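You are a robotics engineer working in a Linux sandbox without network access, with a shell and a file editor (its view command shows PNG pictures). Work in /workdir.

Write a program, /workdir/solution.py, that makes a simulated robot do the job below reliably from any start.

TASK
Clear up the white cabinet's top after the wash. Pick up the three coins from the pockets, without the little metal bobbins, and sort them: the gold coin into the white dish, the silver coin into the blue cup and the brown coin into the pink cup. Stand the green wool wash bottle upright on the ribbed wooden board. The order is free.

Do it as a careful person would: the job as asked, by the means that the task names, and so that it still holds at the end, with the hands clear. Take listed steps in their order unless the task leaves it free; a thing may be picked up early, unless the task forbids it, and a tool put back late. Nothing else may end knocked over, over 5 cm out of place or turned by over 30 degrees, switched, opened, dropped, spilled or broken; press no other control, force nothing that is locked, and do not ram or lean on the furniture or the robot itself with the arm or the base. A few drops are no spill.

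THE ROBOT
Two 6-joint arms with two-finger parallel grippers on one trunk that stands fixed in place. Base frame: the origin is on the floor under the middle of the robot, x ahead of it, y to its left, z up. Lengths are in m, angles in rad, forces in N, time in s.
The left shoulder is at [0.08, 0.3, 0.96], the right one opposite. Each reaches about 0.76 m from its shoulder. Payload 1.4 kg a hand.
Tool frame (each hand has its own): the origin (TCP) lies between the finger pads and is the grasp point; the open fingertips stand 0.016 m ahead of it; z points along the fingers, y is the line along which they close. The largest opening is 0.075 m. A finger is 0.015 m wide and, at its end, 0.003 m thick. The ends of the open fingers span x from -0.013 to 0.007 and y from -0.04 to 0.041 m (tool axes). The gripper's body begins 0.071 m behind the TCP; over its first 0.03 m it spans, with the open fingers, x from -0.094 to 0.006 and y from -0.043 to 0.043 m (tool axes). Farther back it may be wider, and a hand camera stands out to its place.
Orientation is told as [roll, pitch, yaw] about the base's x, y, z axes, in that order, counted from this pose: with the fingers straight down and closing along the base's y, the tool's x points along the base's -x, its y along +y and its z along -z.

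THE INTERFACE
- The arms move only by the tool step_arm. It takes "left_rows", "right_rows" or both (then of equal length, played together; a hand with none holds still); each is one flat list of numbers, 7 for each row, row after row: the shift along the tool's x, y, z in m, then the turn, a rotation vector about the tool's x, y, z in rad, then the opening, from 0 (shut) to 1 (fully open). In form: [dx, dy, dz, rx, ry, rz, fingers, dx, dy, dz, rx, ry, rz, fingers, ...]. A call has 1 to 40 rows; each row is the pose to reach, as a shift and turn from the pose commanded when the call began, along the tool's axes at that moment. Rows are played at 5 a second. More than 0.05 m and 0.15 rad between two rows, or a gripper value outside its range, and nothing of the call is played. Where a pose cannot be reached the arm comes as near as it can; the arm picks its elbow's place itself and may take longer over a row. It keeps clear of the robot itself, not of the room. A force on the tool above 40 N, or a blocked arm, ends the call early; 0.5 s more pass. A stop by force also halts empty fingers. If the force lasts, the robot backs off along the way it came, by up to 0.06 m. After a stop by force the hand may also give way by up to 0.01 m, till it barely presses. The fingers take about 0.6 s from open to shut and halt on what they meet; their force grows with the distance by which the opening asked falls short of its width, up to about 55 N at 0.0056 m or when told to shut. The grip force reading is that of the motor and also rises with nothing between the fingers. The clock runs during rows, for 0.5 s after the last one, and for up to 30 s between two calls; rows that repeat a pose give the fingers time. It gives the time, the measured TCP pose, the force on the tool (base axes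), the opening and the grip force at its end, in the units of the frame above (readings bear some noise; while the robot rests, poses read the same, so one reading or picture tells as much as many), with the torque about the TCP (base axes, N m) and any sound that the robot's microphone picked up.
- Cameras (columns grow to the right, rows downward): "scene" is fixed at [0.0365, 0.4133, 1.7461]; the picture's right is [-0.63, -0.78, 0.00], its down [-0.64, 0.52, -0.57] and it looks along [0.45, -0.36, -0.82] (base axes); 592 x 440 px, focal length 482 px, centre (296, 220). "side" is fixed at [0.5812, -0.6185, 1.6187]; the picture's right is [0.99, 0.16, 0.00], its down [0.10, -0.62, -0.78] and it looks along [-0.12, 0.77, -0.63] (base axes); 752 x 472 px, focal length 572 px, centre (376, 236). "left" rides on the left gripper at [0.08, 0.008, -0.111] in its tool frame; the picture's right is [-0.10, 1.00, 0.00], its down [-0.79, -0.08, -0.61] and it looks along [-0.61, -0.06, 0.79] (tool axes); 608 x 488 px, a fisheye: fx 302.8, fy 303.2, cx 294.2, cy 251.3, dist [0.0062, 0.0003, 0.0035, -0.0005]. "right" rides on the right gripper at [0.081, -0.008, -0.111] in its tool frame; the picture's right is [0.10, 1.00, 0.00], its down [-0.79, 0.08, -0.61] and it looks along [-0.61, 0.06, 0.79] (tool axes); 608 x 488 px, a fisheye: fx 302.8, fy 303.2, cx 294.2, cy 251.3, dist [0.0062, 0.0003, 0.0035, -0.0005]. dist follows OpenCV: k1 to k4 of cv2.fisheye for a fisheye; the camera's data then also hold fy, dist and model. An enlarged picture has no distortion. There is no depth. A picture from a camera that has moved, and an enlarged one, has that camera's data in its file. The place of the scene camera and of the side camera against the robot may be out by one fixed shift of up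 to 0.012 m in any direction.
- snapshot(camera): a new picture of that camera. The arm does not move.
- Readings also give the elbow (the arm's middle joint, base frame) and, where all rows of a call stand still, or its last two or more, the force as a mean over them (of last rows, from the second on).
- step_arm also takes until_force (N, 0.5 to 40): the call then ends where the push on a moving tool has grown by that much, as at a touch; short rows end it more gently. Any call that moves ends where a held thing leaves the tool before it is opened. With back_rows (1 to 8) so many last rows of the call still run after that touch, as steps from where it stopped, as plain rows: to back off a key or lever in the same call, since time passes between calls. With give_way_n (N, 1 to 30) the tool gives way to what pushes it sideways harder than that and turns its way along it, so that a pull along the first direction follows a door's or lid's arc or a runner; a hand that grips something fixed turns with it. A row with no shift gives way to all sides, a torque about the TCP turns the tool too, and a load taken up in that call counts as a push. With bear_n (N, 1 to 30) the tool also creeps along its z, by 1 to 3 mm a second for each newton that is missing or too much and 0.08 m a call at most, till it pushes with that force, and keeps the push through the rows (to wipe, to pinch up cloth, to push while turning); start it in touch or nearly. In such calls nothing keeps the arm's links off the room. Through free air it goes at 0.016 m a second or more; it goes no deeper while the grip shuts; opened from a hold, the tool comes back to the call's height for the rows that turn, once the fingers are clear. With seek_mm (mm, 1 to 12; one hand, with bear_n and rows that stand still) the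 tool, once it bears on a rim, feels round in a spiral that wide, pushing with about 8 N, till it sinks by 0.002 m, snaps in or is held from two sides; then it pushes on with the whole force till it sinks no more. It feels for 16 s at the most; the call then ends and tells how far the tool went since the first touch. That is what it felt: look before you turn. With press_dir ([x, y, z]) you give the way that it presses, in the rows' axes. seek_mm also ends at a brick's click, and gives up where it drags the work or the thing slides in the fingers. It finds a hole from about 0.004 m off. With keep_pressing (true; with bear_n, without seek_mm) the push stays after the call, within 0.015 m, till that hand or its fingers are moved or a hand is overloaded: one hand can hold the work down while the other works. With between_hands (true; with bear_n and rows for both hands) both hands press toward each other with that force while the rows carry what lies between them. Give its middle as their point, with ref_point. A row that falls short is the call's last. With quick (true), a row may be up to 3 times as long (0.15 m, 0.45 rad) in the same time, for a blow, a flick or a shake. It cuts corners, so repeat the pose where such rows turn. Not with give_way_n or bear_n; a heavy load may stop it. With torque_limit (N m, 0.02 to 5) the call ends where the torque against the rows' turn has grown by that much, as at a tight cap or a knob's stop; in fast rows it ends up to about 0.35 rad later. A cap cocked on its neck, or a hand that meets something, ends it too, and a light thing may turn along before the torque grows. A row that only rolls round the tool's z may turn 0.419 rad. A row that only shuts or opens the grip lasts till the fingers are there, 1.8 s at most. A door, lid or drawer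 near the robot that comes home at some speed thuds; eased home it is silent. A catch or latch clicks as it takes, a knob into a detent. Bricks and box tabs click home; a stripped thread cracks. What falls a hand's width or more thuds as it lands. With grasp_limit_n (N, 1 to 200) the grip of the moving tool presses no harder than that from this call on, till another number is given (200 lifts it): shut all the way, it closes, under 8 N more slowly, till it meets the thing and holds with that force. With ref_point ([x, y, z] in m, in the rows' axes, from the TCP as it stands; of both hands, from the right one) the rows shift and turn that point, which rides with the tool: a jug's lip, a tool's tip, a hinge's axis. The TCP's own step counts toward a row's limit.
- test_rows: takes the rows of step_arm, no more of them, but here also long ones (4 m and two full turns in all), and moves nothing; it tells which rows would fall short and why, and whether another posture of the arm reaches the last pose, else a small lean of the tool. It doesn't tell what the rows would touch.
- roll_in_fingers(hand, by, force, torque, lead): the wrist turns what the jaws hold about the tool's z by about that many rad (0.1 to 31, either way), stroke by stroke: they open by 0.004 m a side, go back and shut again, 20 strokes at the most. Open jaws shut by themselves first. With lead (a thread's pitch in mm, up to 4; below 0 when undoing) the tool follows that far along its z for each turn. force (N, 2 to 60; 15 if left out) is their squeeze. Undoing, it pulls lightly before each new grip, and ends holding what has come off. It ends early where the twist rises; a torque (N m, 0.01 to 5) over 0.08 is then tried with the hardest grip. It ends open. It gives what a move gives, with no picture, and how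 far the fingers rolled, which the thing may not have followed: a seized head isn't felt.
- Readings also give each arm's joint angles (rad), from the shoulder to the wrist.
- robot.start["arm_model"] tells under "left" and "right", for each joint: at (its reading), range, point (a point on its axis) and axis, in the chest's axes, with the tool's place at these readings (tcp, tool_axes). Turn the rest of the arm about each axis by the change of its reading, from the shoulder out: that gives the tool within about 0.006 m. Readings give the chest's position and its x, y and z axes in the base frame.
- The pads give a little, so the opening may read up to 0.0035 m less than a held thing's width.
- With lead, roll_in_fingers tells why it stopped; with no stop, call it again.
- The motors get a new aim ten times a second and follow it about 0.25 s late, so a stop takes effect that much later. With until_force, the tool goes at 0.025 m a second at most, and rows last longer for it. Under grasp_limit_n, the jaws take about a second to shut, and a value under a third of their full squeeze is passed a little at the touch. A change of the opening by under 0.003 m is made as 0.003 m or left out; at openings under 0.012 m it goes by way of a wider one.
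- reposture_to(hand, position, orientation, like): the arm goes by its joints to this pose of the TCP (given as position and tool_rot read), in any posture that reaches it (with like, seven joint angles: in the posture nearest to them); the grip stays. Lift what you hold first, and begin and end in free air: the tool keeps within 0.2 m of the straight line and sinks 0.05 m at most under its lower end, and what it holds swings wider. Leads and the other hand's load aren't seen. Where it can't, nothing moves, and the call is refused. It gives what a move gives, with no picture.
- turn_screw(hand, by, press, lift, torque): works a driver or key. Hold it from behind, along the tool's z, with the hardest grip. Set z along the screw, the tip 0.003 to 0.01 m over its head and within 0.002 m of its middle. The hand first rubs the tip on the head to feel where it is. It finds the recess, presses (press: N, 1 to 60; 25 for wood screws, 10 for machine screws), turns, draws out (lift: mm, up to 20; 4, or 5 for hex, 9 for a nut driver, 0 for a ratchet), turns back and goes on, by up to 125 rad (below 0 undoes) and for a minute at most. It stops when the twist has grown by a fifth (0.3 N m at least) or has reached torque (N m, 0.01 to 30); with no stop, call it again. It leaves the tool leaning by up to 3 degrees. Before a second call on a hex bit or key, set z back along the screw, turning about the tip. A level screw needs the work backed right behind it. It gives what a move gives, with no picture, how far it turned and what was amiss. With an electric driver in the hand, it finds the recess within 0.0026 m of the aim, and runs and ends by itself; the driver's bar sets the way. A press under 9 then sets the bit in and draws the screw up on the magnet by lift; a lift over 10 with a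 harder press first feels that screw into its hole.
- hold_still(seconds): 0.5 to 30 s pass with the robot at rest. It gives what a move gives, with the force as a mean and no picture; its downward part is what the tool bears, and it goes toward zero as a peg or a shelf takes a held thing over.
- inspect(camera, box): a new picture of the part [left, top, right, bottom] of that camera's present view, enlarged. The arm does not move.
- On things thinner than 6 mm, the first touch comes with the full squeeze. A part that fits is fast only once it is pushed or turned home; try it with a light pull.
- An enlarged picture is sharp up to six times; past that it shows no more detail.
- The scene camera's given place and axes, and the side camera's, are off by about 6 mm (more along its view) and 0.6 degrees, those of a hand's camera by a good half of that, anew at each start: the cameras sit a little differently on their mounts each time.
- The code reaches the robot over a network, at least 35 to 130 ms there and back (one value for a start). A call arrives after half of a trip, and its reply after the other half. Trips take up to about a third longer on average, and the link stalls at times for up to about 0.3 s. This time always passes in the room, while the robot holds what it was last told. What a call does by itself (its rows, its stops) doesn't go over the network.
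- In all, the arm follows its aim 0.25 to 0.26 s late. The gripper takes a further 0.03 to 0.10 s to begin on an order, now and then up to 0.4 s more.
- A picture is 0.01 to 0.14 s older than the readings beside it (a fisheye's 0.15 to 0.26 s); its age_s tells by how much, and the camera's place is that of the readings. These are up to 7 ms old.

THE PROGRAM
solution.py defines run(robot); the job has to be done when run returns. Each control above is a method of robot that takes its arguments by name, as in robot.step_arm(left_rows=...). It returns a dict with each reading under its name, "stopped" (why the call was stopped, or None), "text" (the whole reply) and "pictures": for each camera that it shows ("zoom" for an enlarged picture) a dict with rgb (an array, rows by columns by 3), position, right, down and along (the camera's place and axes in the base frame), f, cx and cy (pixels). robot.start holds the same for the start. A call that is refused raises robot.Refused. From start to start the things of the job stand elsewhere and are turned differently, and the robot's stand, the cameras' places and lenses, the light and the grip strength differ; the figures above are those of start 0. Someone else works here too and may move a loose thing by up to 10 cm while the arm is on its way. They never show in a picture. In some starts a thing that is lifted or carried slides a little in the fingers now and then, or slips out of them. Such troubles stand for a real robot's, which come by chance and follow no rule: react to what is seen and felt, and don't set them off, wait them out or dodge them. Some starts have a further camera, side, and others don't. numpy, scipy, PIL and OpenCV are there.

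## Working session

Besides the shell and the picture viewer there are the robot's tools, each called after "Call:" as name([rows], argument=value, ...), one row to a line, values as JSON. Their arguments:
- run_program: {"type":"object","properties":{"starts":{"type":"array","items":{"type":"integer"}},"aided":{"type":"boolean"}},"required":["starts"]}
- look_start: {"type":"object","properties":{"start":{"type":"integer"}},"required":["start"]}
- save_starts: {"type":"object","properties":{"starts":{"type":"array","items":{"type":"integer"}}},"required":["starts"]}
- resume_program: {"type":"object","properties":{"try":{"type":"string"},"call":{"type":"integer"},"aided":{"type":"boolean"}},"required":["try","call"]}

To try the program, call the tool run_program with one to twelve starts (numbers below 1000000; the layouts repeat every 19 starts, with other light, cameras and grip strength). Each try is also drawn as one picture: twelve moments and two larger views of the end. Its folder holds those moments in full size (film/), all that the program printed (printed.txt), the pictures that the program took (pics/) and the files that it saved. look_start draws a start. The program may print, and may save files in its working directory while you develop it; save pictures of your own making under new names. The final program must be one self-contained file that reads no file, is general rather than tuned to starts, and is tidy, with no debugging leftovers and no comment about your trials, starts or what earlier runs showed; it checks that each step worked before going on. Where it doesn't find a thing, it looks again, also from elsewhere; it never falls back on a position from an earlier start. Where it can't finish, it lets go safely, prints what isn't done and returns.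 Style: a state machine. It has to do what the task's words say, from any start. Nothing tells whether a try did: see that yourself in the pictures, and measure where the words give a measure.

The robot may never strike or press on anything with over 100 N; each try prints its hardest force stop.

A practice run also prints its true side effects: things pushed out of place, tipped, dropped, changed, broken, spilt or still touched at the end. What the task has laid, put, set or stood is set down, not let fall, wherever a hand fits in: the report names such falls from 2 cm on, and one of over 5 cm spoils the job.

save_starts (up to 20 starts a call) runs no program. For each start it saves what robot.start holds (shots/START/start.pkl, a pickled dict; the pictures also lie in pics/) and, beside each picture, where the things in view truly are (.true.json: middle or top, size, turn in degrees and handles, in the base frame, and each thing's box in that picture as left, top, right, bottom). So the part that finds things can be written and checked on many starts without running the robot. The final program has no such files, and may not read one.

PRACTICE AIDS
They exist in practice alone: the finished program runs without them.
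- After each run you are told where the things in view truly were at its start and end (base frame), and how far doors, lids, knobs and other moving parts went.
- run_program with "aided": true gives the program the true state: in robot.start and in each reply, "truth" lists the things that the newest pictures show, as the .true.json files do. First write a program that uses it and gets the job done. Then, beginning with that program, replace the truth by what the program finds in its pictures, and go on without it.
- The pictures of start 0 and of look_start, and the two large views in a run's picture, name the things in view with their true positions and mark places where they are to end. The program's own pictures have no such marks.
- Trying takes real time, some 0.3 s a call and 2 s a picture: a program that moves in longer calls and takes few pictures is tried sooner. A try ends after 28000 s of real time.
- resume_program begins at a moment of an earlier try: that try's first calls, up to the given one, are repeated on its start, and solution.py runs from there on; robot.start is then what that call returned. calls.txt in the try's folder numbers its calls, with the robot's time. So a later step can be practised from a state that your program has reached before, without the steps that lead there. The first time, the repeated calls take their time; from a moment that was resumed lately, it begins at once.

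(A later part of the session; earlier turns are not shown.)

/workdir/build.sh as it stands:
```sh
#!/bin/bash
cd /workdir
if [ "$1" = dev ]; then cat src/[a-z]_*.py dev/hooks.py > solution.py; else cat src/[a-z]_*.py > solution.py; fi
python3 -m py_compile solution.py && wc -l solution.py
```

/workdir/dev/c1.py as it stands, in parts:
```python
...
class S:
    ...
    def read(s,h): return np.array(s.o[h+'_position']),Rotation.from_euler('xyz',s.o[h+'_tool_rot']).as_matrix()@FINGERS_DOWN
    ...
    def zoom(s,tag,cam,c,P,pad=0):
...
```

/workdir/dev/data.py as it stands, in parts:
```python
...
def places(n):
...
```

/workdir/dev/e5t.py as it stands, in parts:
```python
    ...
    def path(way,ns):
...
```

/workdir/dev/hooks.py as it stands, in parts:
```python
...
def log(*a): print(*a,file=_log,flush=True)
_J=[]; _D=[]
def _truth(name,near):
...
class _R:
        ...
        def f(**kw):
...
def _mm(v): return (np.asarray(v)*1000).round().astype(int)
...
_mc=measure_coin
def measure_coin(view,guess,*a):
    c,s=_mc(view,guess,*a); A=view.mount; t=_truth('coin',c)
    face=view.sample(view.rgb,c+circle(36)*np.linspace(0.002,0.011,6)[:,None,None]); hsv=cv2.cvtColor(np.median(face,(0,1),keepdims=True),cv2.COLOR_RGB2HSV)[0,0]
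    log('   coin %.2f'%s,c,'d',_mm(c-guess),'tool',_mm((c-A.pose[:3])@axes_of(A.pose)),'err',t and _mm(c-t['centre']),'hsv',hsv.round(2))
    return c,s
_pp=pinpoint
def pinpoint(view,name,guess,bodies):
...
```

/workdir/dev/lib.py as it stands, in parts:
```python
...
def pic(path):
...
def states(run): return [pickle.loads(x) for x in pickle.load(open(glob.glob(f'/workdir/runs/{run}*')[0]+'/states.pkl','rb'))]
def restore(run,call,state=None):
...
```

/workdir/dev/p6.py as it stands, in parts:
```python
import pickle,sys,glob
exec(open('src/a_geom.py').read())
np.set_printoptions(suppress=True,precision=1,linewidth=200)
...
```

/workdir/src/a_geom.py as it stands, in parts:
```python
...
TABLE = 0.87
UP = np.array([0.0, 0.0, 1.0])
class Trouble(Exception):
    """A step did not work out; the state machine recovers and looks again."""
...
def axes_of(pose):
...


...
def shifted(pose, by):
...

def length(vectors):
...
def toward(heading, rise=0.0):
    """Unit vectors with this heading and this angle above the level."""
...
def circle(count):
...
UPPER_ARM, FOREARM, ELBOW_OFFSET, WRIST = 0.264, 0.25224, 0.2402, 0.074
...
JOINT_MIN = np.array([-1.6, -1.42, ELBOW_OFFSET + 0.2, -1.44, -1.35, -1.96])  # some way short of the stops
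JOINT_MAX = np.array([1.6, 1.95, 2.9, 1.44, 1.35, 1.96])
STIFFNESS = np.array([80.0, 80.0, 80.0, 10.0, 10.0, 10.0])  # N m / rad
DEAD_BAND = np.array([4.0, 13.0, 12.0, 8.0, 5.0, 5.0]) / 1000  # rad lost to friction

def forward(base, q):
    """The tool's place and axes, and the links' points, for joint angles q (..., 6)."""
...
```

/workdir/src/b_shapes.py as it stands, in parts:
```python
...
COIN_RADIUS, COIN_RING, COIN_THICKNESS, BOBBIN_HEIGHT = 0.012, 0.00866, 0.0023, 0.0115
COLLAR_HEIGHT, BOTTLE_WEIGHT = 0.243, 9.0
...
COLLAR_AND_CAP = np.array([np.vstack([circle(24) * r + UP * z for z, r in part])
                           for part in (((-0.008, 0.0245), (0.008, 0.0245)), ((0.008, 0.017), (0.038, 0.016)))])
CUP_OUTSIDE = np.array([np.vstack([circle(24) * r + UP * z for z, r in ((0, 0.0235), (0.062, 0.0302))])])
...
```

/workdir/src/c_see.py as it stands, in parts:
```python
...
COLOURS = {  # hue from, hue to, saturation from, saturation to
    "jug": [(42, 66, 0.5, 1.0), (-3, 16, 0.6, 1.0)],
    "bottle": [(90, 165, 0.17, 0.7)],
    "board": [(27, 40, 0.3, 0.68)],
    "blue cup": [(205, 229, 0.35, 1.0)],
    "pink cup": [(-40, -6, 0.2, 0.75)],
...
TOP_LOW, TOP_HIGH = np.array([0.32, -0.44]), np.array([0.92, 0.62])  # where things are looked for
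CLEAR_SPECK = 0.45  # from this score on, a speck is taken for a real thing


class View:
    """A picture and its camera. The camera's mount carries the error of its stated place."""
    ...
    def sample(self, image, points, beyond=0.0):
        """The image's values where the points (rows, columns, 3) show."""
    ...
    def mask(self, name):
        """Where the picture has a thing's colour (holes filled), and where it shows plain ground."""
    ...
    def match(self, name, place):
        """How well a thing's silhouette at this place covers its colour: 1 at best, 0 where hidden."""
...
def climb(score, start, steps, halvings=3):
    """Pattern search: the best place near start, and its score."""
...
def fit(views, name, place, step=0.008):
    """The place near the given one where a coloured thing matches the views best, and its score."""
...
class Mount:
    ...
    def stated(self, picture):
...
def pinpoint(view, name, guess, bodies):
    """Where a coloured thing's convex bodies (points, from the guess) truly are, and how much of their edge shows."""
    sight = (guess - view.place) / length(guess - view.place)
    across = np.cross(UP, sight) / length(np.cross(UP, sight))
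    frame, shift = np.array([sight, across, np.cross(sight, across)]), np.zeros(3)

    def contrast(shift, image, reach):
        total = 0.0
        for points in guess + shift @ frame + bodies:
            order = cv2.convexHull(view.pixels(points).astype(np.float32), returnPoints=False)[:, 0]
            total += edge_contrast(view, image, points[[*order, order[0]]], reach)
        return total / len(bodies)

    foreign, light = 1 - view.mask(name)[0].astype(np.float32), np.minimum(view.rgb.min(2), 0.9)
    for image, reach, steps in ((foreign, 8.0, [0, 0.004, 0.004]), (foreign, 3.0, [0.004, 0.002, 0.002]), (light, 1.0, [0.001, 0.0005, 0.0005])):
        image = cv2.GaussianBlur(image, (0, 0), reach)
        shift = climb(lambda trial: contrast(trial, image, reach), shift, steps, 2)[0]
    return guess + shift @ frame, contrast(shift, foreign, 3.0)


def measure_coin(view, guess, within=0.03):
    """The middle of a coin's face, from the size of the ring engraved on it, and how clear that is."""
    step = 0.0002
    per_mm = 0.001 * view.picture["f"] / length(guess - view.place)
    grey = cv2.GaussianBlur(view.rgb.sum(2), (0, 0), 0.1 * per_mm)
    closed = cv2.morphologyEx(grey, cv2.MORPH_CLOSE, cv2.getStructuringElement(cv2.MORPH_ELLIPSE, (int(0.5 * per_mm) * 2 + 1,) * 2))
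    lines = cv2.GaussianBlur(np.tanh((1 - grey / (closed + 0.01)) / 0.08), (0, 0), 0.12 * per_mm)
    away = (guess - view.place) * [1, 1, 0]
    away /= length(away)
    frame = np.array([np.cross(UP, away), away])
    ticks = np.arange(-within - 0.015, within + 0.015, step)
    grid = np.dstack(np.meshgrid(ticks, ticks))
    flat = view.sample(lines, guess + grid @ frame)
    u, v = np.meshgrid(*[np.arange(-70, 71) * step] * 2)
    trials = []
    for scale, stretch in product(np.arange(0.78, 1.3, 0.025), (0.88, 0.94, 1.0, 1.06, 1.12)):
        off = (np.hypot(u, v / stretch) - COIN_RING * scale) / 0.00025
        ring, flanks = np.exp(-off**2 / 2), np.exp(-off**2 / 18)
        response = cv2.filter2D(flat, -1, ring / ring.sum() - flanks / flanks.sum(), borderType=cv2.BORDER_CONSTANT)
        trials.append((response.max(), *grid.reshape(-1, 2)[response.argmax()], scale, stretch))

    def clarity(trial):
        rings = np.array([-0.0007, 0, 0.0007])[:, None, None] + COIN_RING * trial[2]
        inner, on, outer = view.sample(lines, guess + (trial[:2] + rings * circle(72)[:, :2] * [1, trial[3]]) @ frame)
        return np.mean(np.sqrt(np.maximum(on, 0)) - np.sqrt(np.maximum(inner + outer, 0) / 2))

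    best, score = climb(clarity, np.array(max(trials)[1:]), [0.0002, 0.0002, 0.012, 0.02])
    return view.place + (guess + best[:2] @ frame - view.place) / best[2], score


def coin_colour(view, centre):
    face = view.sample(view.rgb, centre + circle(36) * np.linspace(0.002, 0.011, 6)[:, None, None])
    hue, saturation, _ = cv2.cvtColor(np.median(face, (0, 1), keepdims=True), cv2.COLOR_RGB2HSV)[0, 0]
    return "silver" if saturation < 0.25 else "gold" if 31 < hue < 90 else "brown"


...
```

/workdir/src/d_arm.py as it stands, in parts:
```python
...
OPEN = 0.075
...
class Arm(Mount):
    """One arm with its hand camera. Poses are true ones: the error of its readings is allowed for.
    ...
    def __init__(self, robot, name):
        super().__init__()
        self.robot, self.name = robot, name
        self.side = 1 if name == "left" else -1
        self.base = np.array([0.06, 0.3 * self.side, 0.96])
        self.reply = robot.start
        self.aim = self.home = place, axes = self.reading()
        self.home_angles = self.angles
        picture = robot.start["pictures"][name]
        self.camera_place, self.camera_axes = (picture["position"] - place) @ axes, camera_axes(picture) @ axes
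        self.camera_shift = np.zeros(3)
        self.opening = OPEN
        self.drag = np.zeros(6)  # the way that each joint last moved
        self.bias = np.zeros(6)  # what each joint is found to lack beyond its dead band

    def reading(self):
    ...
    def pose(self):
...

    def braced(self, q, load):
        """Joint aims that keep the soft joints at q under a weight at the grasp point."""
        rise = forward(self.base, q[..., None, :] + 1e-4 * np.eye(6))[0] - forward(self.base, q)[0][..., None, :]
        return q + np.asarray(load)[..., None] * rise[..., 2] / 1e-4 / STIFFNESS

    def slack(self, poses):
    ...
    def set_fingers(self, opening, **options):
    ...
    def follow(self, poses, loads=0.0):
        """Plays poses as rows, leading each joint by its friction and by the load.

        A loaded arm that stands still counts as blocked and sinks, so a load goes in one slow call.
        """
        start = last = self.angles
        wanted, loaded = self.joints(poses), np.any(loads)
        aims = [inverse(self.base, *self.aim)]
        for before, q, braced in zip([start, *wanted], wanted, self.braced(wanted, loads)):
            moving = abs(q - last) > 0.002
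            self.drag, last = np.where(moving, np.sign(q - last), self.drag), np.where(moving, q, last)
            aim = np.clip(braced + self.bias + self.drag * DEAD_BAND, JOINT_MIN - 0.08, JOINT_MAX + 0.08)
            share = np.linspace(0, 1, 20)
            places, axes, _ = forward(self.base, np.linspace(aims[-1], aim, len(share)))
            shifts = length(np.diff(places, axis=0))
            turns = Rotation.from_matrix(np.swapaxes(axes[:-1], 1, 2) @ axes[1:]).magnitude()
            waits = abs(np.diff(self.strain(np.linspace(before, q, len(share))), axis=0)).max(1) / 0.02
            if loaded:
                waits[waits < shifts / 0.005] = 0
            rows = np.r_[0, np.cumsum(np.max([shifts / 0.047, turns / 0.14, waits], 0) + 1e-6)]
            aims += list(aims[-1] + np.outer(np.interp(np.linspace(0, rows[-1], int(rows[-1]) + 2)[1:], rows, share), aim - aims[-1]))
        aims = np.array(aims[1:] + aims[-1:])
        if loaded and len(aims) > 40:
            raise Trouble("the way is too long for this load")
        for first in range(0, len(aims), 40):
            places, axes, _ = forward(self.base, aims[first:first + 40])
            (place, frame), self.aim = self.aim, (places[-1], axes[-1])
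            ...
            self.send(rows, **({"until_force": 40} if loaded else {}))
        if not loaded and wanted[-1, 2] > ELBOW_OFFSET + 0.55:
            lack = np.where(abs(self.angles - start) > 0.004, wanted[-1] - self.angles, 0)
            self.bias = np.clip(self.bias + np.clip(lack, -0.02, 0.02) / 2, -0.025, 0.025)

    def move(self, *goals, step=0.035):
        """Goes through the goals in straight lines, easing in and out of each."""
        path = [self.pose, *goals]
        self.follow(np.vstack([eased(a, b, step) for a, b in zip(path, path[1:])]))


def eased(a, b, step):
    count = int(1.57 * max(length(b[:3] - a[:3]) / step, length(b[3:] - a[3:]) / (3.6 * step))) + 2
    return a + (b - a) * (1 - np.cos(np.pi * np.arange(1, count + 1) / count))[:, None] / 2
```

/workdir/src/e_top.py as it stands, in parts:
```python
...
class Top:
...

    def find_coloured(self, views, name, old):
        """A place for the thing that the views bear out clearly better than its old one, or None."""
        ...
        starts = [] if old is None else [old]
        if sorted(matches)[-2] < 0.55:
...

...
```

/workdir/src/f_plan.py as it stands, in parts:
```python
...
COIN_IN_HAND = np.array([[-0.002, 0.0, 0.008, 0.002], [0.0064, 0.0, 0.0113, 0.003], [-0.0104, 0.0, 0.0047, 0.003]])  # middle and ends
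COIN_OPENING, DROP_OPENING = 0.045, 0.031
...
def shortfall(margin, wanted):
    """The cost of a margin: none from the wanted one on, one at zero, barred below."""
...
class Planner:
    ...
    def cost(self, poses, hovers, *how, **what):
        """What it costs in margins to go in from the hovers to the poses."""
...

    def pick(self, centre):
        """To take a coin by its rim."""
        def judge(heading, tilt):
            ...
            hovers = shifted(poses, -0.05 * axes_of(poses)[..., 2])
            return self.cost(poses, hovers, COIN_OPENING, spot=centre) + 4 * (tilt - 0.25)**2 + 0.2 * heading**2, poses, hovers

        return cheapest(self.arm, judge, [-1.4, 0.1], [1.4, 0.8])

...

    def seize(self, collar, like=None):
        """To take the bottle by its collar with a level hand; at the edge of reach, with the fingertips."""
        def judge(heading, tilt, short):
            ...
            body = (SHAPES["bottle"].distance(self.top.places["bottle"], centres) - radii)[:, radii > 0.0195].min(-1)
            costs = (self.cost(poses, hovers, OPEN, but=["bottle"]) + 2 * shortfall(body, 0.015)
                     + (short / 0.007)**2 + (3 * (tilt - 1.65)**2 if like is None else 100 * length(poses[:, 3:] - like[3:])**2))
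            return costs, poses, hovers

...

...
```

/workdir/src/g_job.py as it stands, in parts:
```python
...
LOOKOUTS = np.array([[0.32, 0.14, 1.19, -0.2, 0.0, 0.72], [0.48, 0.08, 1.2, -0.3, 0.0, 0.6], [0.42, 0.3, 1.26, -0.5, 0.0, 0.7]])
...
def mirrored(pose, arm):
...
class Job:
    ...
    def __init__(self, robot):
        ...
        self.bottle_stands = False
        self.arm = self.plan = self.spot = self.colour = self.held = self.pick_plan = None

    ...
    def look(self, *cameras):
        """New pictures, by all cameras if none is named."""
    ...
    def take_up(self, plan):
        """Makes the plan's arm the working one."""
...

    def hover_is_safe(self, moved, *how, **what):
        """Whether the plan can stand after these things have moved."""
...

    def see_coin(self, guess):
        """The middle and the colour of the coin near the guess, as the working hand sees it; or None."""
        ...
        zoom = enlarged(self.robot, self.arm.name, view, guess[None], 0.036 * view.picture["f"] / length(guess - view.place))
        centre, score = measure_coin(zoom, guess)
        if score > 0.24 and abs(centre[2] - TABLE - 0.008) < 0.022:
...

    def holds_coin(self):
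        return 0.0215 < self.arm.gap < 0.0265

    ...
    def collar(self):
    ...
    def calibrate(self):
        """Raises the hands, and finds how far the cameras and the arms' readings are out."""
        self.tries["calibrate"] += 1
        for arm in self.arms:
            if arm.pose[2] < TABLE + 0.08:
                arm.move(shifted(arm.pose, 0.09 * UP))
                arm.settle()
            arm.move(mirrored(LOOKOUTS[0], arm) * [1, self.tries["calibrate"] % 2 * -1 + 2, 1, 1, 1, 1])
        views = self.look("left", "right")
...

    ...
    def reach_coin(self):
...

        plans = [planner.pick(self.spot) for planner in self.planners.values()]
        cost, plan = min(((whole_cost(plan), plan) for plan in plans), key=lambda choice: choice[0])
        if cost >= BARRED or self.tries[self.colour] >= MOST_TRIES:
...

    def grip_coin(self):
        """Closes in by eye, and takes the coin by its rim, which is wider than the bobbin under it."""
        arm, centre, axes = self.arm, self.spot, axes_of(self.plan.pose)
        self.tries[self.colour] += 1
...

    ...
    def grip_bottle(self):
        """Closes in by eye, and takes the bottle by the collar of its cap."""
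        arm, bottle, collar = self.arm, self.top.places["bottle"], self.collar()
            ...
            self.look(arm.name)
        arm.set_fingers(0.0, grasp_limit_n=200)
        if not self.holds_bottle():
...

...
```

View /tmp/o.png

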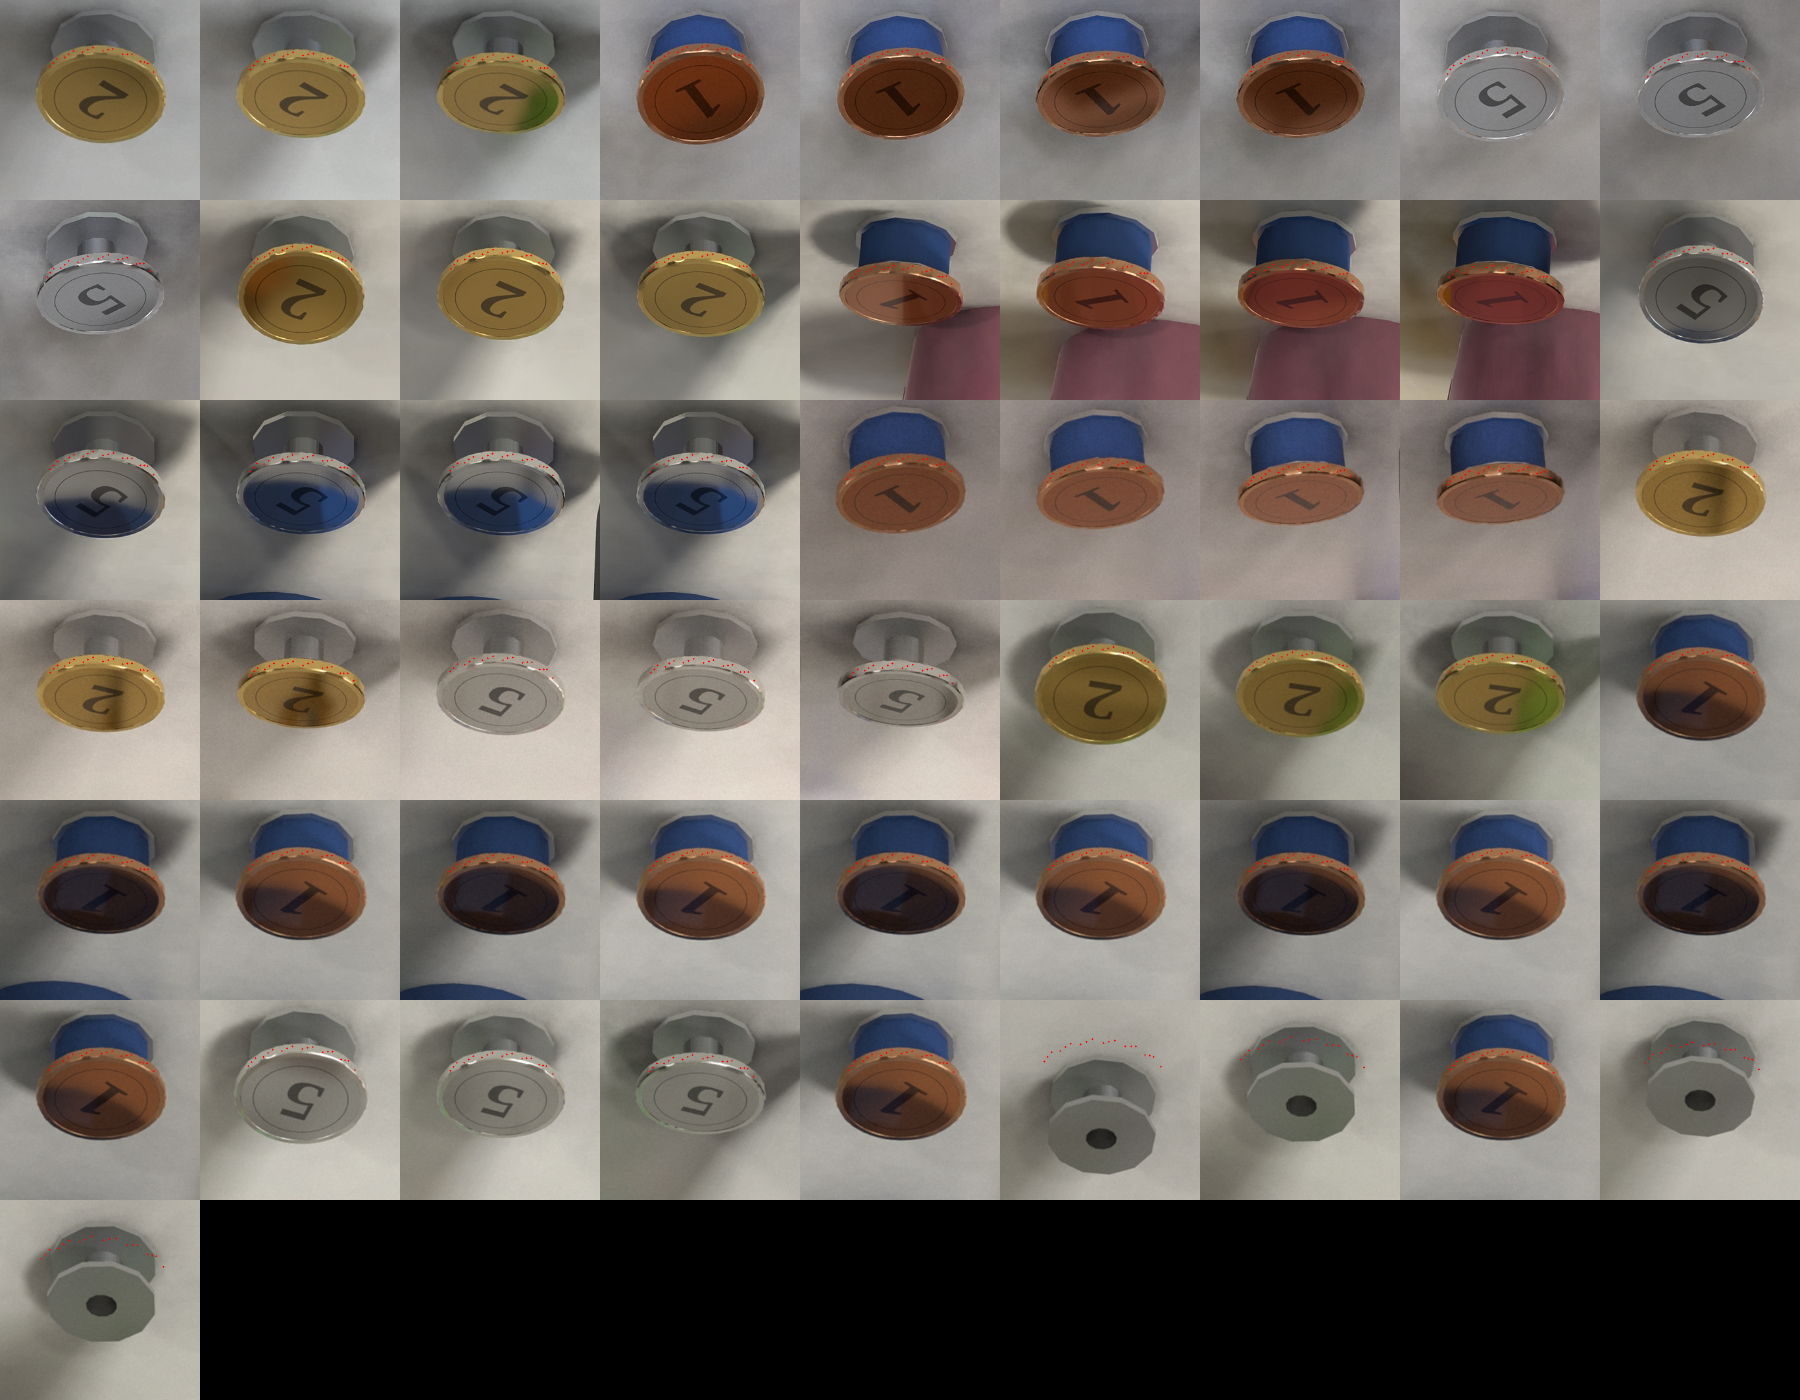

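```bash
cd /workdir && python3 - <<'EOF'
import re
def sub(path, a, b):
    s=open(path).read(); assert s.count(a)==1,(path,a,s.count(a)); open(path,'w').write(s.replace(a,b))
sub('src/a_geom.py','DEAD_BAND = np.array([4.0, 13.0, 12.0, 8.0, 5.0, 5.0]) / 1000  # rad lost to friction',
 'FRICTION, FRICTION_BY_LEVER = np.array([3.0, 2.0, 0.0, 4.5, 3.5, 3.5]) / 1000, 0.023  # rad, and rad / m, by which a joint lags')
sub('src/b_shapes.py','(((-0.008, 0.0245), (0.008, 0.0245)), ((0.008, 0.017), (0.038, 0.016)))','(((-0.0077, 0.0235), (0.0077, 0.0235)), ((0.0077, 0.0163), (0.0365, 0.0154)))')
sub('src/c_see.py','''    foreign, light = 1 - view.mask(name)[0].astype(np.float32), np.minimum(view.rgb.min(2), 0.9)
    for image, reach, steps in ((foreign, 8.0, [0, 0.004, 0.004]), (foreign, 3.0, [0.004, 0.002, 0.002]), (light, 1.0, [0.001, 0.0005, 0.0005])):
''','''    foreign = 1 - view.mask(name)[0].astype(np.float32)
    tint = view.value * view.saturation * np.maximum(np.cos(np.radians(view.hue - sum(COLOURS[name][0][:2]) / 2)), 0)
    for image, reach, steps in ((foreign, 8.0, [0, 0.004, 0.004]), (foreign, 3.0, [0.004, 0.002, 0.002]),
                                (-tint, 1.2, [0.001, 0.0005, 0.0005])):
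''')
sub('src/c_see.py','''def measure_coin(view, guess, within=0.03):
    """The middle of a coin's face, from the size of the ring engraved on it, and how clear that is."""
''','''def measure_coin(view, guess):
    """The middle of a coin's face, from the size of the ring engraved on it, and the coin's colour; or None."""
''')
sub('src/c_see.py','ticks = np.arange(-within - 0.015, within + 0.015, step)','ticks = np.arange(-0.045, 0.045, step)')
sub('src/c_see.py','''    best, score = climb(clarity, np.array(max(trials)[1:]), [0.0002, 0.0002, 0.012, 0.02])
    return view.place + (guess + best[:2] @ frame - view.place) / best[2], score


def coin_colour(view, centre):
    face = view.sample(view.rgb, centre + circle(36) * np.linspace(0.002, 0.011, 6)[:, None, None])
    hue, saturation, _ = cv2.cvtColor(np.median(face, (0, 1), keepdims=True), cv2.COLOR_RGB2HSV)[0, 0]
    return "silver" if saturation < 0.25 else "gold" if 31 < hue < 90 else "brown"
''','''    finds = []
    while trials and len(finds) < 4:
        best, score = climb(clarity, np.array(max(trials)[1:]), [0.0002, 0.0002, 0.012, 0.02])
        trials = [trial for trial in trials if length(trial[1:3] - best[:2]) > 0.004 and trial != max(trials)]
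        centre = view.place + (guess + best[:2] @ frame - view.place) / best[2]
        colour = coin_colour(view, centre)
        finds.append((score - CLEAR_RING[colour] - (abs(centre[2] - TABLE - 0.008) > 0.022), centre, colour))
    margin, centre, colour = max(finds, key=lambda find: find[0])
    return (centre, colour) if margin > 0 else None


def coin_colour(view, centre):
    """The colour of a coin's rim, which mirrors only the white top; its face may mirror a cup."""
    near = toward(np.arctan2(*(view.place - centre)[1::-1]) + np.linspace(-0.9, 0.9, 25))
    rim = view.sample(view.rgb, centre + near * COIN_RADIUS - UP * COIN_THICKNESS * np.linspace(0.3, 0.65, 3)[:, None, None])
    hue, saturation, _ = cv2.cvtColor(np.median(rim, (0, 1), keepdims=True), cv2.COLOR_RGB2HSV)[0, 0]
    return "silver" if saturation < 0.24 else "brown" if 10 < hue < 34 else "gold" if 34 <= hue < 60 else None
''')
sub('src/c_see.py','''CLEAR_SPECK = 0.45  # from this score on, a speck is taken for a real thing
''','''CLEAR_SPECK = 0.45  # from this score on, a speck is taken for a real thing
CLEAR_RING = {"gold": 0.19, "brown": 0.19, "silver": 0.3, None: np.inf}  # and a ring with such a rim for a coin
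''')
sub('src/d_arm.py','''        self.bias = np.zeros(6)  # what each joint is found to lack beyond its dead band
''','')
sub('src/d_arm.py','''    def braced(self, q, load):
        """Joint aims that keep the soft joints at q under a weight at the grasp point."""
        rise = forward(self.base, q[..., None, :] + 1e-4 * np.eye(6))[0] - forward(self.base, q)[0][..., None, :]
        return q + np.asarray(load)[..., None] * rise[..., 2] / 1e-4 / STIFFNESS
''','''    def levers(self, q):
        """The lever on each joint of a weight at the grasp point."""
        return (forward(self.base, q + 1e-4 * np.eye(6))[0] - forward(self.base, q)[0])[:, 2] / 1e-4
''')
sub('src/d_arm.py','''        A loaded arm that stands still counts as blocked and sinks, so a load goes in one slow call.
''','''        A joint with little way to go is led warily, lest it overshoot.
        A loaded arm that stands still counts as blocked and sinks, so a load goes in one slow call.
''')
sub('src/d_arm.py','''        for before, q, braced in zip([start, *wanted], wanted, self.braced(wanted, loads)):
''','''        for before, q, load in zip([start, *wanted], wanted, np.broadcast_to(loads, len(wanted))):
''')
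sub('src/d_arm.py','''            aim = np.clip(braced + self.bias + self.drag * DEAD_BAND, JOINT_MIN - 0.08, JOINT_MAX + 0.08)
''','''            levers = self.levers(q)
            friction = FRICTION + FRICTION_BY_LEVER * abs(levers)
            lead = np.where(abs(q - start) < 0.02, np.clip(self.drag * (aims[0] - start), 0.6 * friction, 2 * friction), friction)
            aim = np.clip(q + self.drag * lead + load * levers / STIFFNESS, JOINT_MIN - 0.08, JOINT_MAX + 0.08)
''')
sub('src/d_arm.py','''        if not loaded and wanted[-1, 2] > ELBOW_OFFSET + 0.55:
            lack = np.where(abs(self.angles - start) > 0.004, wanted[-1] - self.angles, 0)
            self.bias = np.clip(self.bias + np.clip(lack, -0.02, 0.02) / 2, -0.025, 0.025)
''','')
sub('src/d_arm.py','''        self.follow(np.vstack([eased(a, b, step) for a, b in zip(path, path[1:])]))
''','''        self.follow(np.vstack([eased(a, b, step) for a, b in zip(path, path[1:])]))

    def home_in(self, goal, within):
        """Corrects the pose, a few times at most, till it is within so much of the goal along the tool's axes."""
        for _ in range(4):
            if (abs((goal - self.pose)[:3] @ axes_of(goal)) > within).any():
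                self.move(goal, step=0.01)
''')
EOF
grep -n "braced" src/*.py
cat > /tmp/e2.py <<'EOF'
exec(open('/workdir/dev/lib.py').read())
import re
for run in sys.argv[1:]:
    d=glob.glob(f'/workdir/runs/{run}*')[0]; S=states(run)[2]; J=restore(run,S['call'],S['state'])
    zs=sorted(glob.glob(d+'/pics/*zoom.png')); L=[l for l in open(d+'/log.txt') if l.startswith('   coin')]
    arms=[];cur=None
    for l in open(d+'/log.txt'):
        if l.startswith('   plan'): cur=l.split()[2]
        if l.startswith('   coin'): arms.append(cur)
    for z,l,a in zip(zs,L,arms):
        nums=re.findall(r'\[([^\]]*)\]',l); c=np.array(nums[0].split(),float); g=c-np.array(nums[1].split(),float)/1000
        v=View(pic(z),J.mounts[a]); t=time.time(); r=measure_coin(v,g)
        print(run,z[-12:-9],l.split()[1],r and (((r[0]-c)*1000).round(),r[1]),'%.1f'%(time.time()-t))
EOF
python3 /tmp/e2.py 025_start61 025_start63 | awk '{printf "%s | ", $0} NR%2==0{print ""}'
cat > /tmp/c4.py <<'EOF'
exec(open('/workdir/dev/lib.py').read())
for run in ['025_start57','025_start58','025_start61','025_start63']:
  for S in [s for s in states(run) if s['state']=='grip_bottle'][:3]:
    J=restore(run,S['call'],'grip_bottle'); A=J.arm
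    fs=sorted(glob.glob(f'{J.dir}/pics/*_{A.name}.png'))
    k=int(np.argmin([length(A.stated(json.load(open(f[:-4]+'.json')))-A.angles) for f in fs])); n=int(os.path.basename(fs[k])[:3])
    V={c:View(pic(f),J.mounts[c]) for c in J.mounts for f in glob.glob(f'{J.dir}/pics/*_{c}.png') if -3<=int(os.path.basename(f)[:3])-n<=1}
    v=V[A.name]
    t=[t for t in J.truth if 'wool' in t['name']][0]
    c0=np.r_[t['centre'][:2],TABLE+COLLAR_HEIGHT]+0.005*toward(np.radians(t['yaw']))
    c,s=pinpoint(v,'bottle',J.collar(),COLLAR_AND_CAP)
    p,sc=fit(list(V.values()),'bottle',J.top.places['bottle'],0.004); pc=p[:3]+UP*COLLAR_HEIGHT+0.005*toward(p[3])
    sight=(c-v.place)/length(c-v.place)
    print(run,len(V),'pin',((c-c0)*1000).round(),'%.2f'%s,'old',((J.collar()-c0)*1000).round(),'refit',((pc-c0)*1000).round(),'yaw err',round((np.degrees(p[3])-t['yaw']+180)%360-180),'along',round(1000*(pc-c)@sight),[round(x.match('bottle',p),2) for x in V.values()])
EOF
python3 /tmp/c4.py
```

```text
025_start61 023 0.36 (array([ 0., -0.,  0.]), 'brown') 0.9 | 025_start61 027 0.34 (array([ 0., -0.,  0.]), 'brown') 0.8 | 
025_start61 030 0.29 (array([-0.,  0.,  0.]), 'brown') 0.9 | 025_start61 034 0.27 (array([0., 0., 1.]), 'brown') 0.9 | 
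025_start61 064 0.45 (array([-0., -0.,  0.]), 'gold') 0.9 | 025_start61 068 0.44 (array([-0., -0.,  0.]), 'gold') 0.8 | 
025_start61 071 0.40 (array([ 0., -1.,  0.]), 'gold') 0.8 | 025_start61 102 0.50 (array([-0., -0., -0.]), 'silver') 0.9 | 
025_start61 105 0.47 (array([ 0.,  0., -0.]), 'silver') 0.9 | 025_start61 109 0.41 (array([-0.,  0.,  1.]), 'silver') 0.9 | 
025_start63 023 0.47 (array([-0.,  0.,  0.]), 'gold') 0.9 | 025_start63 027 0.43 (array([-0.,  0., -0.]), 'gold') 0.8 | 
025_start63 030 0.45 (array([-0.,  0.,  0.]), 'gold') 0.8 | 025_start63 060 0.43 (array([-0.,  0., -0.]), 'brown') 0.8 | 
025_start63 064 0.28 (array([20., 15., -6.]), 'brown') 0.8 | 025_start63 080 0.43 (array([-0.,  0., -1.]), 'brown') 0.8 | 
025_start63 084 0.28 (array([19., 15., -6.]), 'brown') 0.8 | 025_start63 100 0.44 (array([-0.,  0.,  1.]), 'brown') 0.8 | 
025_start63 103 0.27 (array([18., 14., -5.]), 'brown') 0.8 | 025_start63 119 0.45 (array([-0.,  0., -0.]), 'brown') 0.8 | 
025_start63 122 0.28 (array([19., 14., -6.]), 'brown') 0.8 | 025_start63 137 0.44 (array([ 0.,  0., -0.]), 'brown') 0.8 | 
025_start63 140 0.29 (array([19., 15., -6.]), 'brown') 0.8 | 025_start63 155 0.43 (array([-0.,  0., -0.]), 'brown') 0.8 | 
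025_start63 161 0.55 (array([-0., -0.,  0.]), 'silver') 0.8 | 025_start63 164 0.52 (array([ 0., -0.,  0.]), 'silver') 0.9 | 
025_start63 167 0.49 (array([0., 0., 0.]), 'silver') 0.9 | 025_start63 277 0.42 (array([ 0.,  0., -1.]), 'brown') 0.8 | 
025_start63 283 0.10 None 0.8 | 025_start63 294 0.08 None 0.8 | 
025_start63 309 0.42 (array([-0.,  0.,  0.]), 'brown') 0.8 | 025_start63 315 0.07 None 0.8 | 
025_start63 326 0.07 None 0.8 | 025_start57 4 pin [-0.  0.  2.] 0.45 old [-7. -0.  0.] refit [-6.  4.  0.] yaw err -1 along -5 [np.float64(0.89), np.float64(0.89), np.float64(0.25), np.float64(0.57)]
025_start58 4 pin [ 3. -0.  4.] 0.42 old [-7. -1.  0.] refit [-1. -0.  0.] yaw err -179 along -5 [np.float64(0.87), np.float64(0.34), np.float64(0.18), np.float64(0.3)]
025_start58 4 pin [3. 0. 5.] 0.41 old [1. 0. 0.] refit [-4.  1.  0.] yaw err -4 along -8 [np.float64(0.95), np.float64(0.91), np.float64(0.19), np.float64(0.3)]
025_start58 4 pin [3. 0. 5.] 0.41 old [ 2. -2.  0.] refit [-3.  1.  0.] yaw err -4 along -8 [np.float64(0.94), np.float64(0.92), np.float64(0.19), np.float64(0.3)]
025_start61 4 pin [5. 4. 2.] 0.43 old [ 1. -0.  0.] refit [-2. -1.  0.] yaw err -6 along -6 [np.float64(0.93), np.float64(0.5), np.float64(0.26), np.float64(0.5)]
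025_start61 4 pin [6. 5. 3.] 0.44 old [ 3. -4.  0.] refit [-2. -0.  0.] yaw err -6 along -7 [np.float64(0.91), np.float64(0.49), np.float64(0.26), np.float64(0.52)]
025_start61 4 pin [6. 4. 3.] 0.44 old [ 3. -3.  0.] refit [-2. -1.  0.] yaw err -7 along -7 [np.float64(0.93), np.float64(0.5), np.float64(0.26), np.float64(0.49)]
025_start63 4 pin [-1. -7.  4.] 0.41 old [-2. -6.  0.] refit [ 1. -2.  0.] yaw err 9 along 0 [np.float64(0.9), np.float64(0.85), np.float64(0.48), np.float64(0.19)]
025_start63 4 pin [-1. -7.  4.] 0.40 old [-2. -5.  0.] refit [ 1. -2.  0.] yaw err 9 along 0 [np.float64(0.91), np.float64(0.85), np.float64(0.49), np.float64(0.19)]
025_start63 4 pin [ 1. -7.  7.] 0.42 old [-3. -7.  0.] refit [ 1. -3.  0.] yaw err 6 along -3 [np.float64(0.9), np.float64(0.85), np.float64(0.49), np.float64(0.2)]
```

```bash
cd /workdir && cat > /tmp/sub.py <<'EOF'
def sub(path, a, b):
    path='/workdir/'+path
    s=open(path).read(); assert s.count(a)==1,(path,a,s.count(a)); open(path,'w').write(s.replace(a,b))
def between(path, a, b, new):
    path='/workdir/'+path
    s=open(path).read(); assert s.count(a)==1,(path,a,s.count(a)); i=s.index(a); j=s.index(b,i+len(a)) if b else len(s); open(path,'w').write(s[:i]+new+s[j:])
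EOF
python3 - <<'EOF'
exec(open('/tmp/sub.py').read())
between('src/g_job.py','    def hover_is_safe','    def see_coin','')
between('src/g_job.py','        centre, score = measure_coin(zoom, guess)','    def holds_coin','''        return measure_coin(zoom, guess)

''')
sub('src/g_job.py','''        self.tries["calibrate"] += 1
        for arm in self.arms:
''','''        lookout = shifted(LOOKOUTS[0], [0, 0.08 * self.tries["calibrate"], 0])
        self.tries["calibrate"] += 1
        for arm in self.arms:
''')
sub('src/g_job.py','''mirrored(LOOKOUTS[0], arm) * [1, self.tries["calibrate"] % 2 * -1 + 2, 1, 1, 1, 1])''','mirrored(lookout, arm))')
sub('src/g_job.py','''        plans = [planner.pick(self.spot) for planner in self.planners.values()]
''','''        slant = (0.0, 0.6, -0.6)[(self.tries["trouble"] + self.tries["look round"]) % 3]  # each new try from another side
        plans = [planner.pick(self.spot, slant) for planner in self.planners.values()]
''')
between('src/g_job.py','        arm, centre, axes = self.arm, self.spot, axes_of(self.plan.pose)','        self.pick_plan =','''        def pose(back):
            return np.r_[self.spot - axes @ (COIN_IN_HAND[0, :3] + [0, 0, back]), self.plan.pose[3:]]

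        arm, axes = self.arm, axes_of(self.plan.pose)
        self.tries[self.colour] += 1
        for back in (0.02, 0.0):
            arm.move(pose(back), step=0.01)
            self.look(arm.name)
            seen = self.see_coin(self.spot)
            if seen is not None and length(seen[0] - self.spot) < 0.015:
                self.spot = seen[0]
            elif back or seen is not None:
                raise Trouble("the coin is no longer where it was")
        arm.home_in(pose(0.0), [0.003, 0.002, 0.0025])
''')
between('src/g_job.py','''        """Closes in by eye, and takes the bottle by the collar of its cap."""''','        arm.set_fingers(0.0, grasp_limit_n=200)','''        """Takes the bottle by the collar of its cap, sighted from the hover; from close by, the shoulder hides it."""
        arm = self.arm
        collar, score = pinpoint(self.views[arm.name], "bottle", self.collar(), COLLAR_AND_CAP)
        if score < 0.2 or length(collar - self.collar()) > 0.035:
            raise Trouble("the bottle's cap is not where it was")
        self.top.places["bottle"][:2] = collar[:2]
        if not self.take_up(self.planners[arm].seize(collar)):
            raise Trouble("the bottle is out of reach")
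        arm.move(self.plan.hover, self.plan.pose, step=0.012)
        arm.home_in(self.plan.pose, [0.003, 0.003, 0.003])
        if length(self.top.refit(self.look(), "bottle") - collar[:2]) > 0.025:
            raise Trouble("the bottle has been moved")
''')
sub('src/e_top.py','''    def find_coloured(self''','''    def refit(self, views, name):
        """The x and y at which the views show a coloured thing."""
        place = self.find_coloured(views, name, self.places[name])
        return (self.places[name] if place is None else place)[:2]

    def find_coloured(self''')
sub('src/f_plan.py','''    def pick(self, centre):
        """To take a coin by its rim."""''','''    def pick(self, centre, slant):
        """To take a coin by its rim, by choice at this slant to the line from the shoulder."""''')
sub('src/f_plan.py','''            return self.cost(poses, hovers, COIN_OPENING, spot=centre) + 4 * (tilt - 0.25)**2 + 0.2 * heading**2, poses, hovers
''','''            costs = self.cost(poses, hovers, COIN_OPENING, spot=centre) + 4 * (tilt - 0.25)**2 + 0.4 * (heading - slant)**2
            return costs, poses, hovers
''')
sub('src/f_plan.py','def seize(self, collar, like=None):','def seize(self, collar):')
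sub('src/f_plan.py','''            costs = (self.cost(poses, hovers, OPEN, but=["bottle"]) + 2 * shortfall(body, 0.015)
                     + (short / 0.007)**2 + (3 * (tilt - 1.65)**2 if like is None else 100 * length(poses[:, 3:] - like[3:])**2))
''','''            costs = (self.cost(poses, hovers, OPEN, but=["bottle"]) + 2 * shortfall(body, 0.015)
                     + (short / 0.007)**2 + 3 * (tilt - 1.65)**2)
''')
between('dev/hooks.py','def measure_coin(view,guess,*a):','_pp=pinpoint','''def measure_coin(view,guess):
    r=_mc(view,guess); A=view.mount
    if r is None: log('   coin none',guess); return r
    c=r[0]; t=_truth('coin',c)
    log('   coin',r[1],c,'d',_mm(c-guess),'tool',_mm((c-A.pose[:3])@axes_of(A.pose)),'err',t and _mm(c-t['centre']))
    return r
_hi=Arm.home_in
def _home_in(self,goal,within):
    e=lambda:_mm((goal-self.pose)[:3]@axes_of(goal)); a=e(); n=_J[0].robot.n; _hi(self,goal,within); log('   home',a,'->',e(),_J[0].robot.n-n)
Arm.home_in=_home_in
''')
EOF
sed -i 's/\.pick(\([^)]*\))/.pick(\1,0.0)/' dev/k1.py; grep -n "pick\|seize" dev/k1.py; ./build.sh dev
```

```text
14:        t=time.time(); opts=[(p.pick(c,0.0),p.drop(VESSELS[k]),p) for p in PL]; a,b,p=min(opts,key=lambda o:o[0].cost+o[1].cost); t=time.time()-t
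23:        s=p.seize(B[:3]+UP*COLLAR_HEIGHT+0.005*toward(B[3])); opts.append((s,p.stand(s.pose,B,top.places['board'][:3],0.012),p))
1435 solution.py
```

Call:
run_program(starts=[58,61,63], aided=true)

```text
start 58: the program ran to its end; ended at 197 s after 139 calls; force stops 0; side effects: none; picture: runs/026_start58/film.png
truly, at the start (base frame, m): coin middle [0.46, -0.115, 0.883], turned -90.0 degrees; trinket dish middle [0.504, -0.23, 0.882], turned 19.0 degrees; coin middle [0.44, -0.035, 0.883], turned -90.0 degrees; dosing cup middle [0.512, 0.019, 0.901], turned 74.0 degrees; coin middle [0.44, 0.045, 0.883], turned -90.0 degrees; dosing cup middle [0.454, 0.103, 0.901], turned 91.0 degrees; wool wash bottle middle [0.805, 0.112, 0.993], turned -175.0 degrees; stain board middle [0.455, 0.299, 0.879], turned -173.0 degrees; steel bobbin middle [0.46, -0.115, 0.876], turned -90.0 degrees; bobbin middle [0.44, 0.045, 0.876], turned -90.0 degrees; steel bobbin middle [0.44, -0.035, 0.876], turned -90.0 degrees; washer cancel button middle [0.33, 0.614, 0.75], slid to -0.0 (shut 0.0, open 0.004); bleach jug middle [0.62, 0.369, 1.053], turned -90.0 degrees; washer start button middle [0.33, 0.662, 0.75], slid to -0.0 (shut 0.0, open 0.004); butane regulator middle [0.587, 0.295, 0.609], turned to 0.0 degrees (shut 90.0, open 0.0); floor cleaner bottle middle [0.452, -0.053, 0.58], turned -93.0 degrees
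truly, at the end (base frame, m): coin middle [0.503, -0.234, 0.879], turned -89.0 degrees; trinket dish middle [0.504, -0.23, 0.882], turned 19.0 degrees; coin middle [0.509, 0.015, 0.875], turned -15.0 degrees; dosing cup middle [0.51, 0.018, 0.901], turned 74.0 degrees; dosing cup middle [0.454, 0.103, 0.901], turned 91.0 degrees; wool wash bottle middle [0.456, 0.31, 1.011], turned -179.0 degrees; stain board middle [0.455, 0.299, 0.879], turned -173.0 degrees; wool wash bottle cap middle [0.451, 0.31, 1.146], turned -179.0 degrees; steel bobbin middle [0.46, -0.115, 0.876], turned -90.0 degrees; bobbin middle [0.44, 0.045, 0.876], turned -90.0 degrees; steel bobbin middle [0.44, -0.035, 0.876], turned -90.0 degrees; bleach jug cap middle [0.62, 0.37, 1.227], turned -90.0 degrees; bleach jug middle [0.62, 0.369, 1.053], turned -90.0 degrees
truly, parts that move: washer cancel button slides from 0 (shut) to 4 (open) mm: -0 at the start, -0 to -0 on the way, -0 at the end; washer start button slides from 0 (shut) to 4 (open) mm: -0 at the start, -0 to -0 on the way, -0 at the end; butane regulator turns from 90 (shut) to 0 (open) degrees: 0 at the start, 0 to 0 on the way, 0 at the end; washer wall switch turns from -7 (shut) to 7 (open) degrees: 7 at the start, 7 to 7 on the way, 7 at the end

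start 61: the program ran to its end; ended at 196 s after 135 calls; force stops 0; side effects: none; picture: runs/026_start61/film.png
truly, at the start (base frame, m): coin middle [0.581, -0.15, 0.883], turned -90.0 degrees; trinket dish middle [0.749, -0.179, 0.882], turned 151.0 degrees; coin middle [0.561, -0.07, 0.883], turned -90.0 degrees; dosing cup middle [0.727, -0.037, 0.901], turned -60.0 degrees; coin middle [0.561, 0.01, 0.883], turned -90.0 degrees; dosing cup middle [0.702, 0.056, 0.901], turned 18.0 degrees; wool wash bottle middle [0.796, 0.196, 0.993], turned 167.0 degrees; stain board middle [0.584, 0.203, 0.879], turned -118.0 degrees; steel bobbin middle [0.581, -0.15, 0.876], turned -90.0 degrees; steel bobbin middle [0.561, -0.07, 0.876], turned -90.0 degrees; bleach jug middle [0.62, 0.419, 1.053], turned -90.0 degrees; bobbin middle [0.561, 0.01, 0.876], turned -90.0 degrees; washer cancel button middle [0.33, 0.664, 0.75], slid to -0.0 (shut 0.0, open 0.004); butane regulator middle [0.587, 0.345, 0.609], turned to 0.0 degrees (shut 90.0, open 0.0); washer start button middle [0.33, 0.712, 0.75], slid to -0.0 (shut 0.0, open 0.004); cabinet left door middle [0.355, 0.35, 0.442], turned to 0.0 degrees (shut 0.0, open 105.0)
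truly, at the end (base frame, m): coin middle [0.754, -0.188, 0.879], turned -31.0 degrees; trinket dish middle [0.749, -0.179, 0.882], turned 151.0 degrees; coin middle [0.729, -0.043, 0.875], turned 166.0 degrees; dosing cup middle [0.727, -0.044, 0.901], turned -62.0 degrees; dosing cup middle [0.702, 0.056, 0.901], turned 18.0 degrees; wool wash bottle middle [0.584, 0.196, 1.011], turned 167.0 degrees; stain board middle [0.584, 0.203, 0.879], turned -118.0 degrees; wool wash bottle cap middle [0.579, 0.197, 1.146], turned 167.0 degrees; bleach jug cap middle [0.62, 0.42, 1.227], turned -90.0 degrees; bleach jug middle [0.62, 0.419, 1.053], turned -90.0 degrees; steel bobbin middle [0.581, -0.15, 0.876], turned -90.0 degrees; steel bobbin middle [0.561, -0.07, 0.876], turned -90.0 degrees
truly, parts that move: washer cancel button slides from 0 (shut) to 4 (open) mm: -0 at the start, -0 to -0 on the way, -0 at the end; butane regulator turns from 90 (shut) to 0 (open) degrees: 0 at the start, 0 to 0 on the way, 0 at the end; washer start button slides from 0 (shut) to 4 (open) mm: -0 at the start, -0 to -0 on the way, -0 at the end; cabinet left door turns from 0 (shut) to 105 (open) degrees: 0 at the start, 0 to 0 on the way, 0 at the end; hot tap turns from 0 (shut) to 120 (open) degrees: 0 at the start, 0 to 0 on the way, 0 at the end; washer wall switch turns from -7 (shut) to 7 (open) degrees: 7 at the start, 7 to 7 on the way, 7 at the end

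start 63: the program ran to its end; ended at 195 s after 134 calls; force stops 0; side effects: none; picture: runs/026_start63/film.png
truly, at the start (base frame, m): coin middle [0.536, -0.25, 0.883], turned -90.0 degrees; trinket dish middle [0.64, -0.297, 0.882], turned -78.0 degrees; coin middle [0.516, -0.17, 0.883], turned -90.0 degrees; dosing cup middle [0.587, -0.046, 0.901], turned 118.0 degrees; coin middle [0.516, -0.09, 0.883], turned -90.0 degrees; dosing cup middle [0.479, 0.001, 0.901], turned -115.0 degrees; wool wash bottle middle [0.818, -0.157, 0.993], turned 43.0 degrees; stain board middle [0.662, 0.092, 0.879], turned 100.0 degrees; steel bobbin middle [0.516, -0.17, 0.876], turned -90.0 degrees; steel bobbin middle [0.536, -0.25, 0.876], turned -90.0 degrees; bobbin middle [0.516, -0.09, 0.876], turned -90.0 degrees; bleach jug middle [0.57, 0.319, 1.053], turned -90.0 degrees; washer cancel button middle [0.28, 0.564, 0.75], slid to -0.0 (shut 0.0, open 0.004); limescale remover bottle middle [0.398, -0.196, 0.555], turned -94.0 degrees; floor cleaner bottle middle [0.402, -0.103, 0.58], turned -93.0 degrees; washer start button middle [0.28, 0.611, 0.75], slid to -0.0 (shut 0.0, open 0.004)
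truly, at the end (base frame, m): coin middle [0.638, -0.3, 0.879], turned -90.0 degrees; trinket dish middle [0.64, -0.297, 0.882], turned -78.0 degrees; coin middle [0.584, -0.049, 0.875], turned -60.0 degrees; dosing cup middle [0.587, -0.046, 0.901], turned 118.0 degrees; dosing cup middle [0.479, 0.001, 0.901], turned -115.0 degrees; wool wash bottle middle [0.661, 0.094, 1.011], turned 45.0 degrees; stain board middle [0.662, 0.092, 0.879], turned 100.0 degrees; bleach jug cap middle [0.57, 0.32, 1.227], turned -90.0 degrees; bleach jug middle [0.57, 0.319, 1.053], turned -90.0 degrees; steel bobbin middle [0.516, -0.17, 0.876], turned -90.0 degrees; steel bobbin middle [0.536, -0.25, 0.876], turned -90.0 degrees; bobbin middle [0.515, -0.089, 0.876], turned -90.0 degrees; wool wash bottle cap middle [0.664, 0.097, 1.146], turned 45.0 degrees
truly, parts that move: washer cancel button slides from 0 (shut) to 4 (open) mm: -0 at the start, -0 to -0 on the way, -0 at the end; washer start button slides from 0 (shut) to 4 (open) mm: -0 at the start, -0 to -0 on the way, -0 at the end; hot tap turns from 0 (shut) to 120 (open) degrees: 0 at the start, 0 to 0 on the way, 0 at the end; washer wall switch turns from -7 (shut) to 7 (open) degrees: 7 at the start, 7 to 7 on the way, 7 at the end; gas cock turns from 90 (shut) to 0 (open) degrees: -0 at the start, -0 to -0 on the way, -0 at the end
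```

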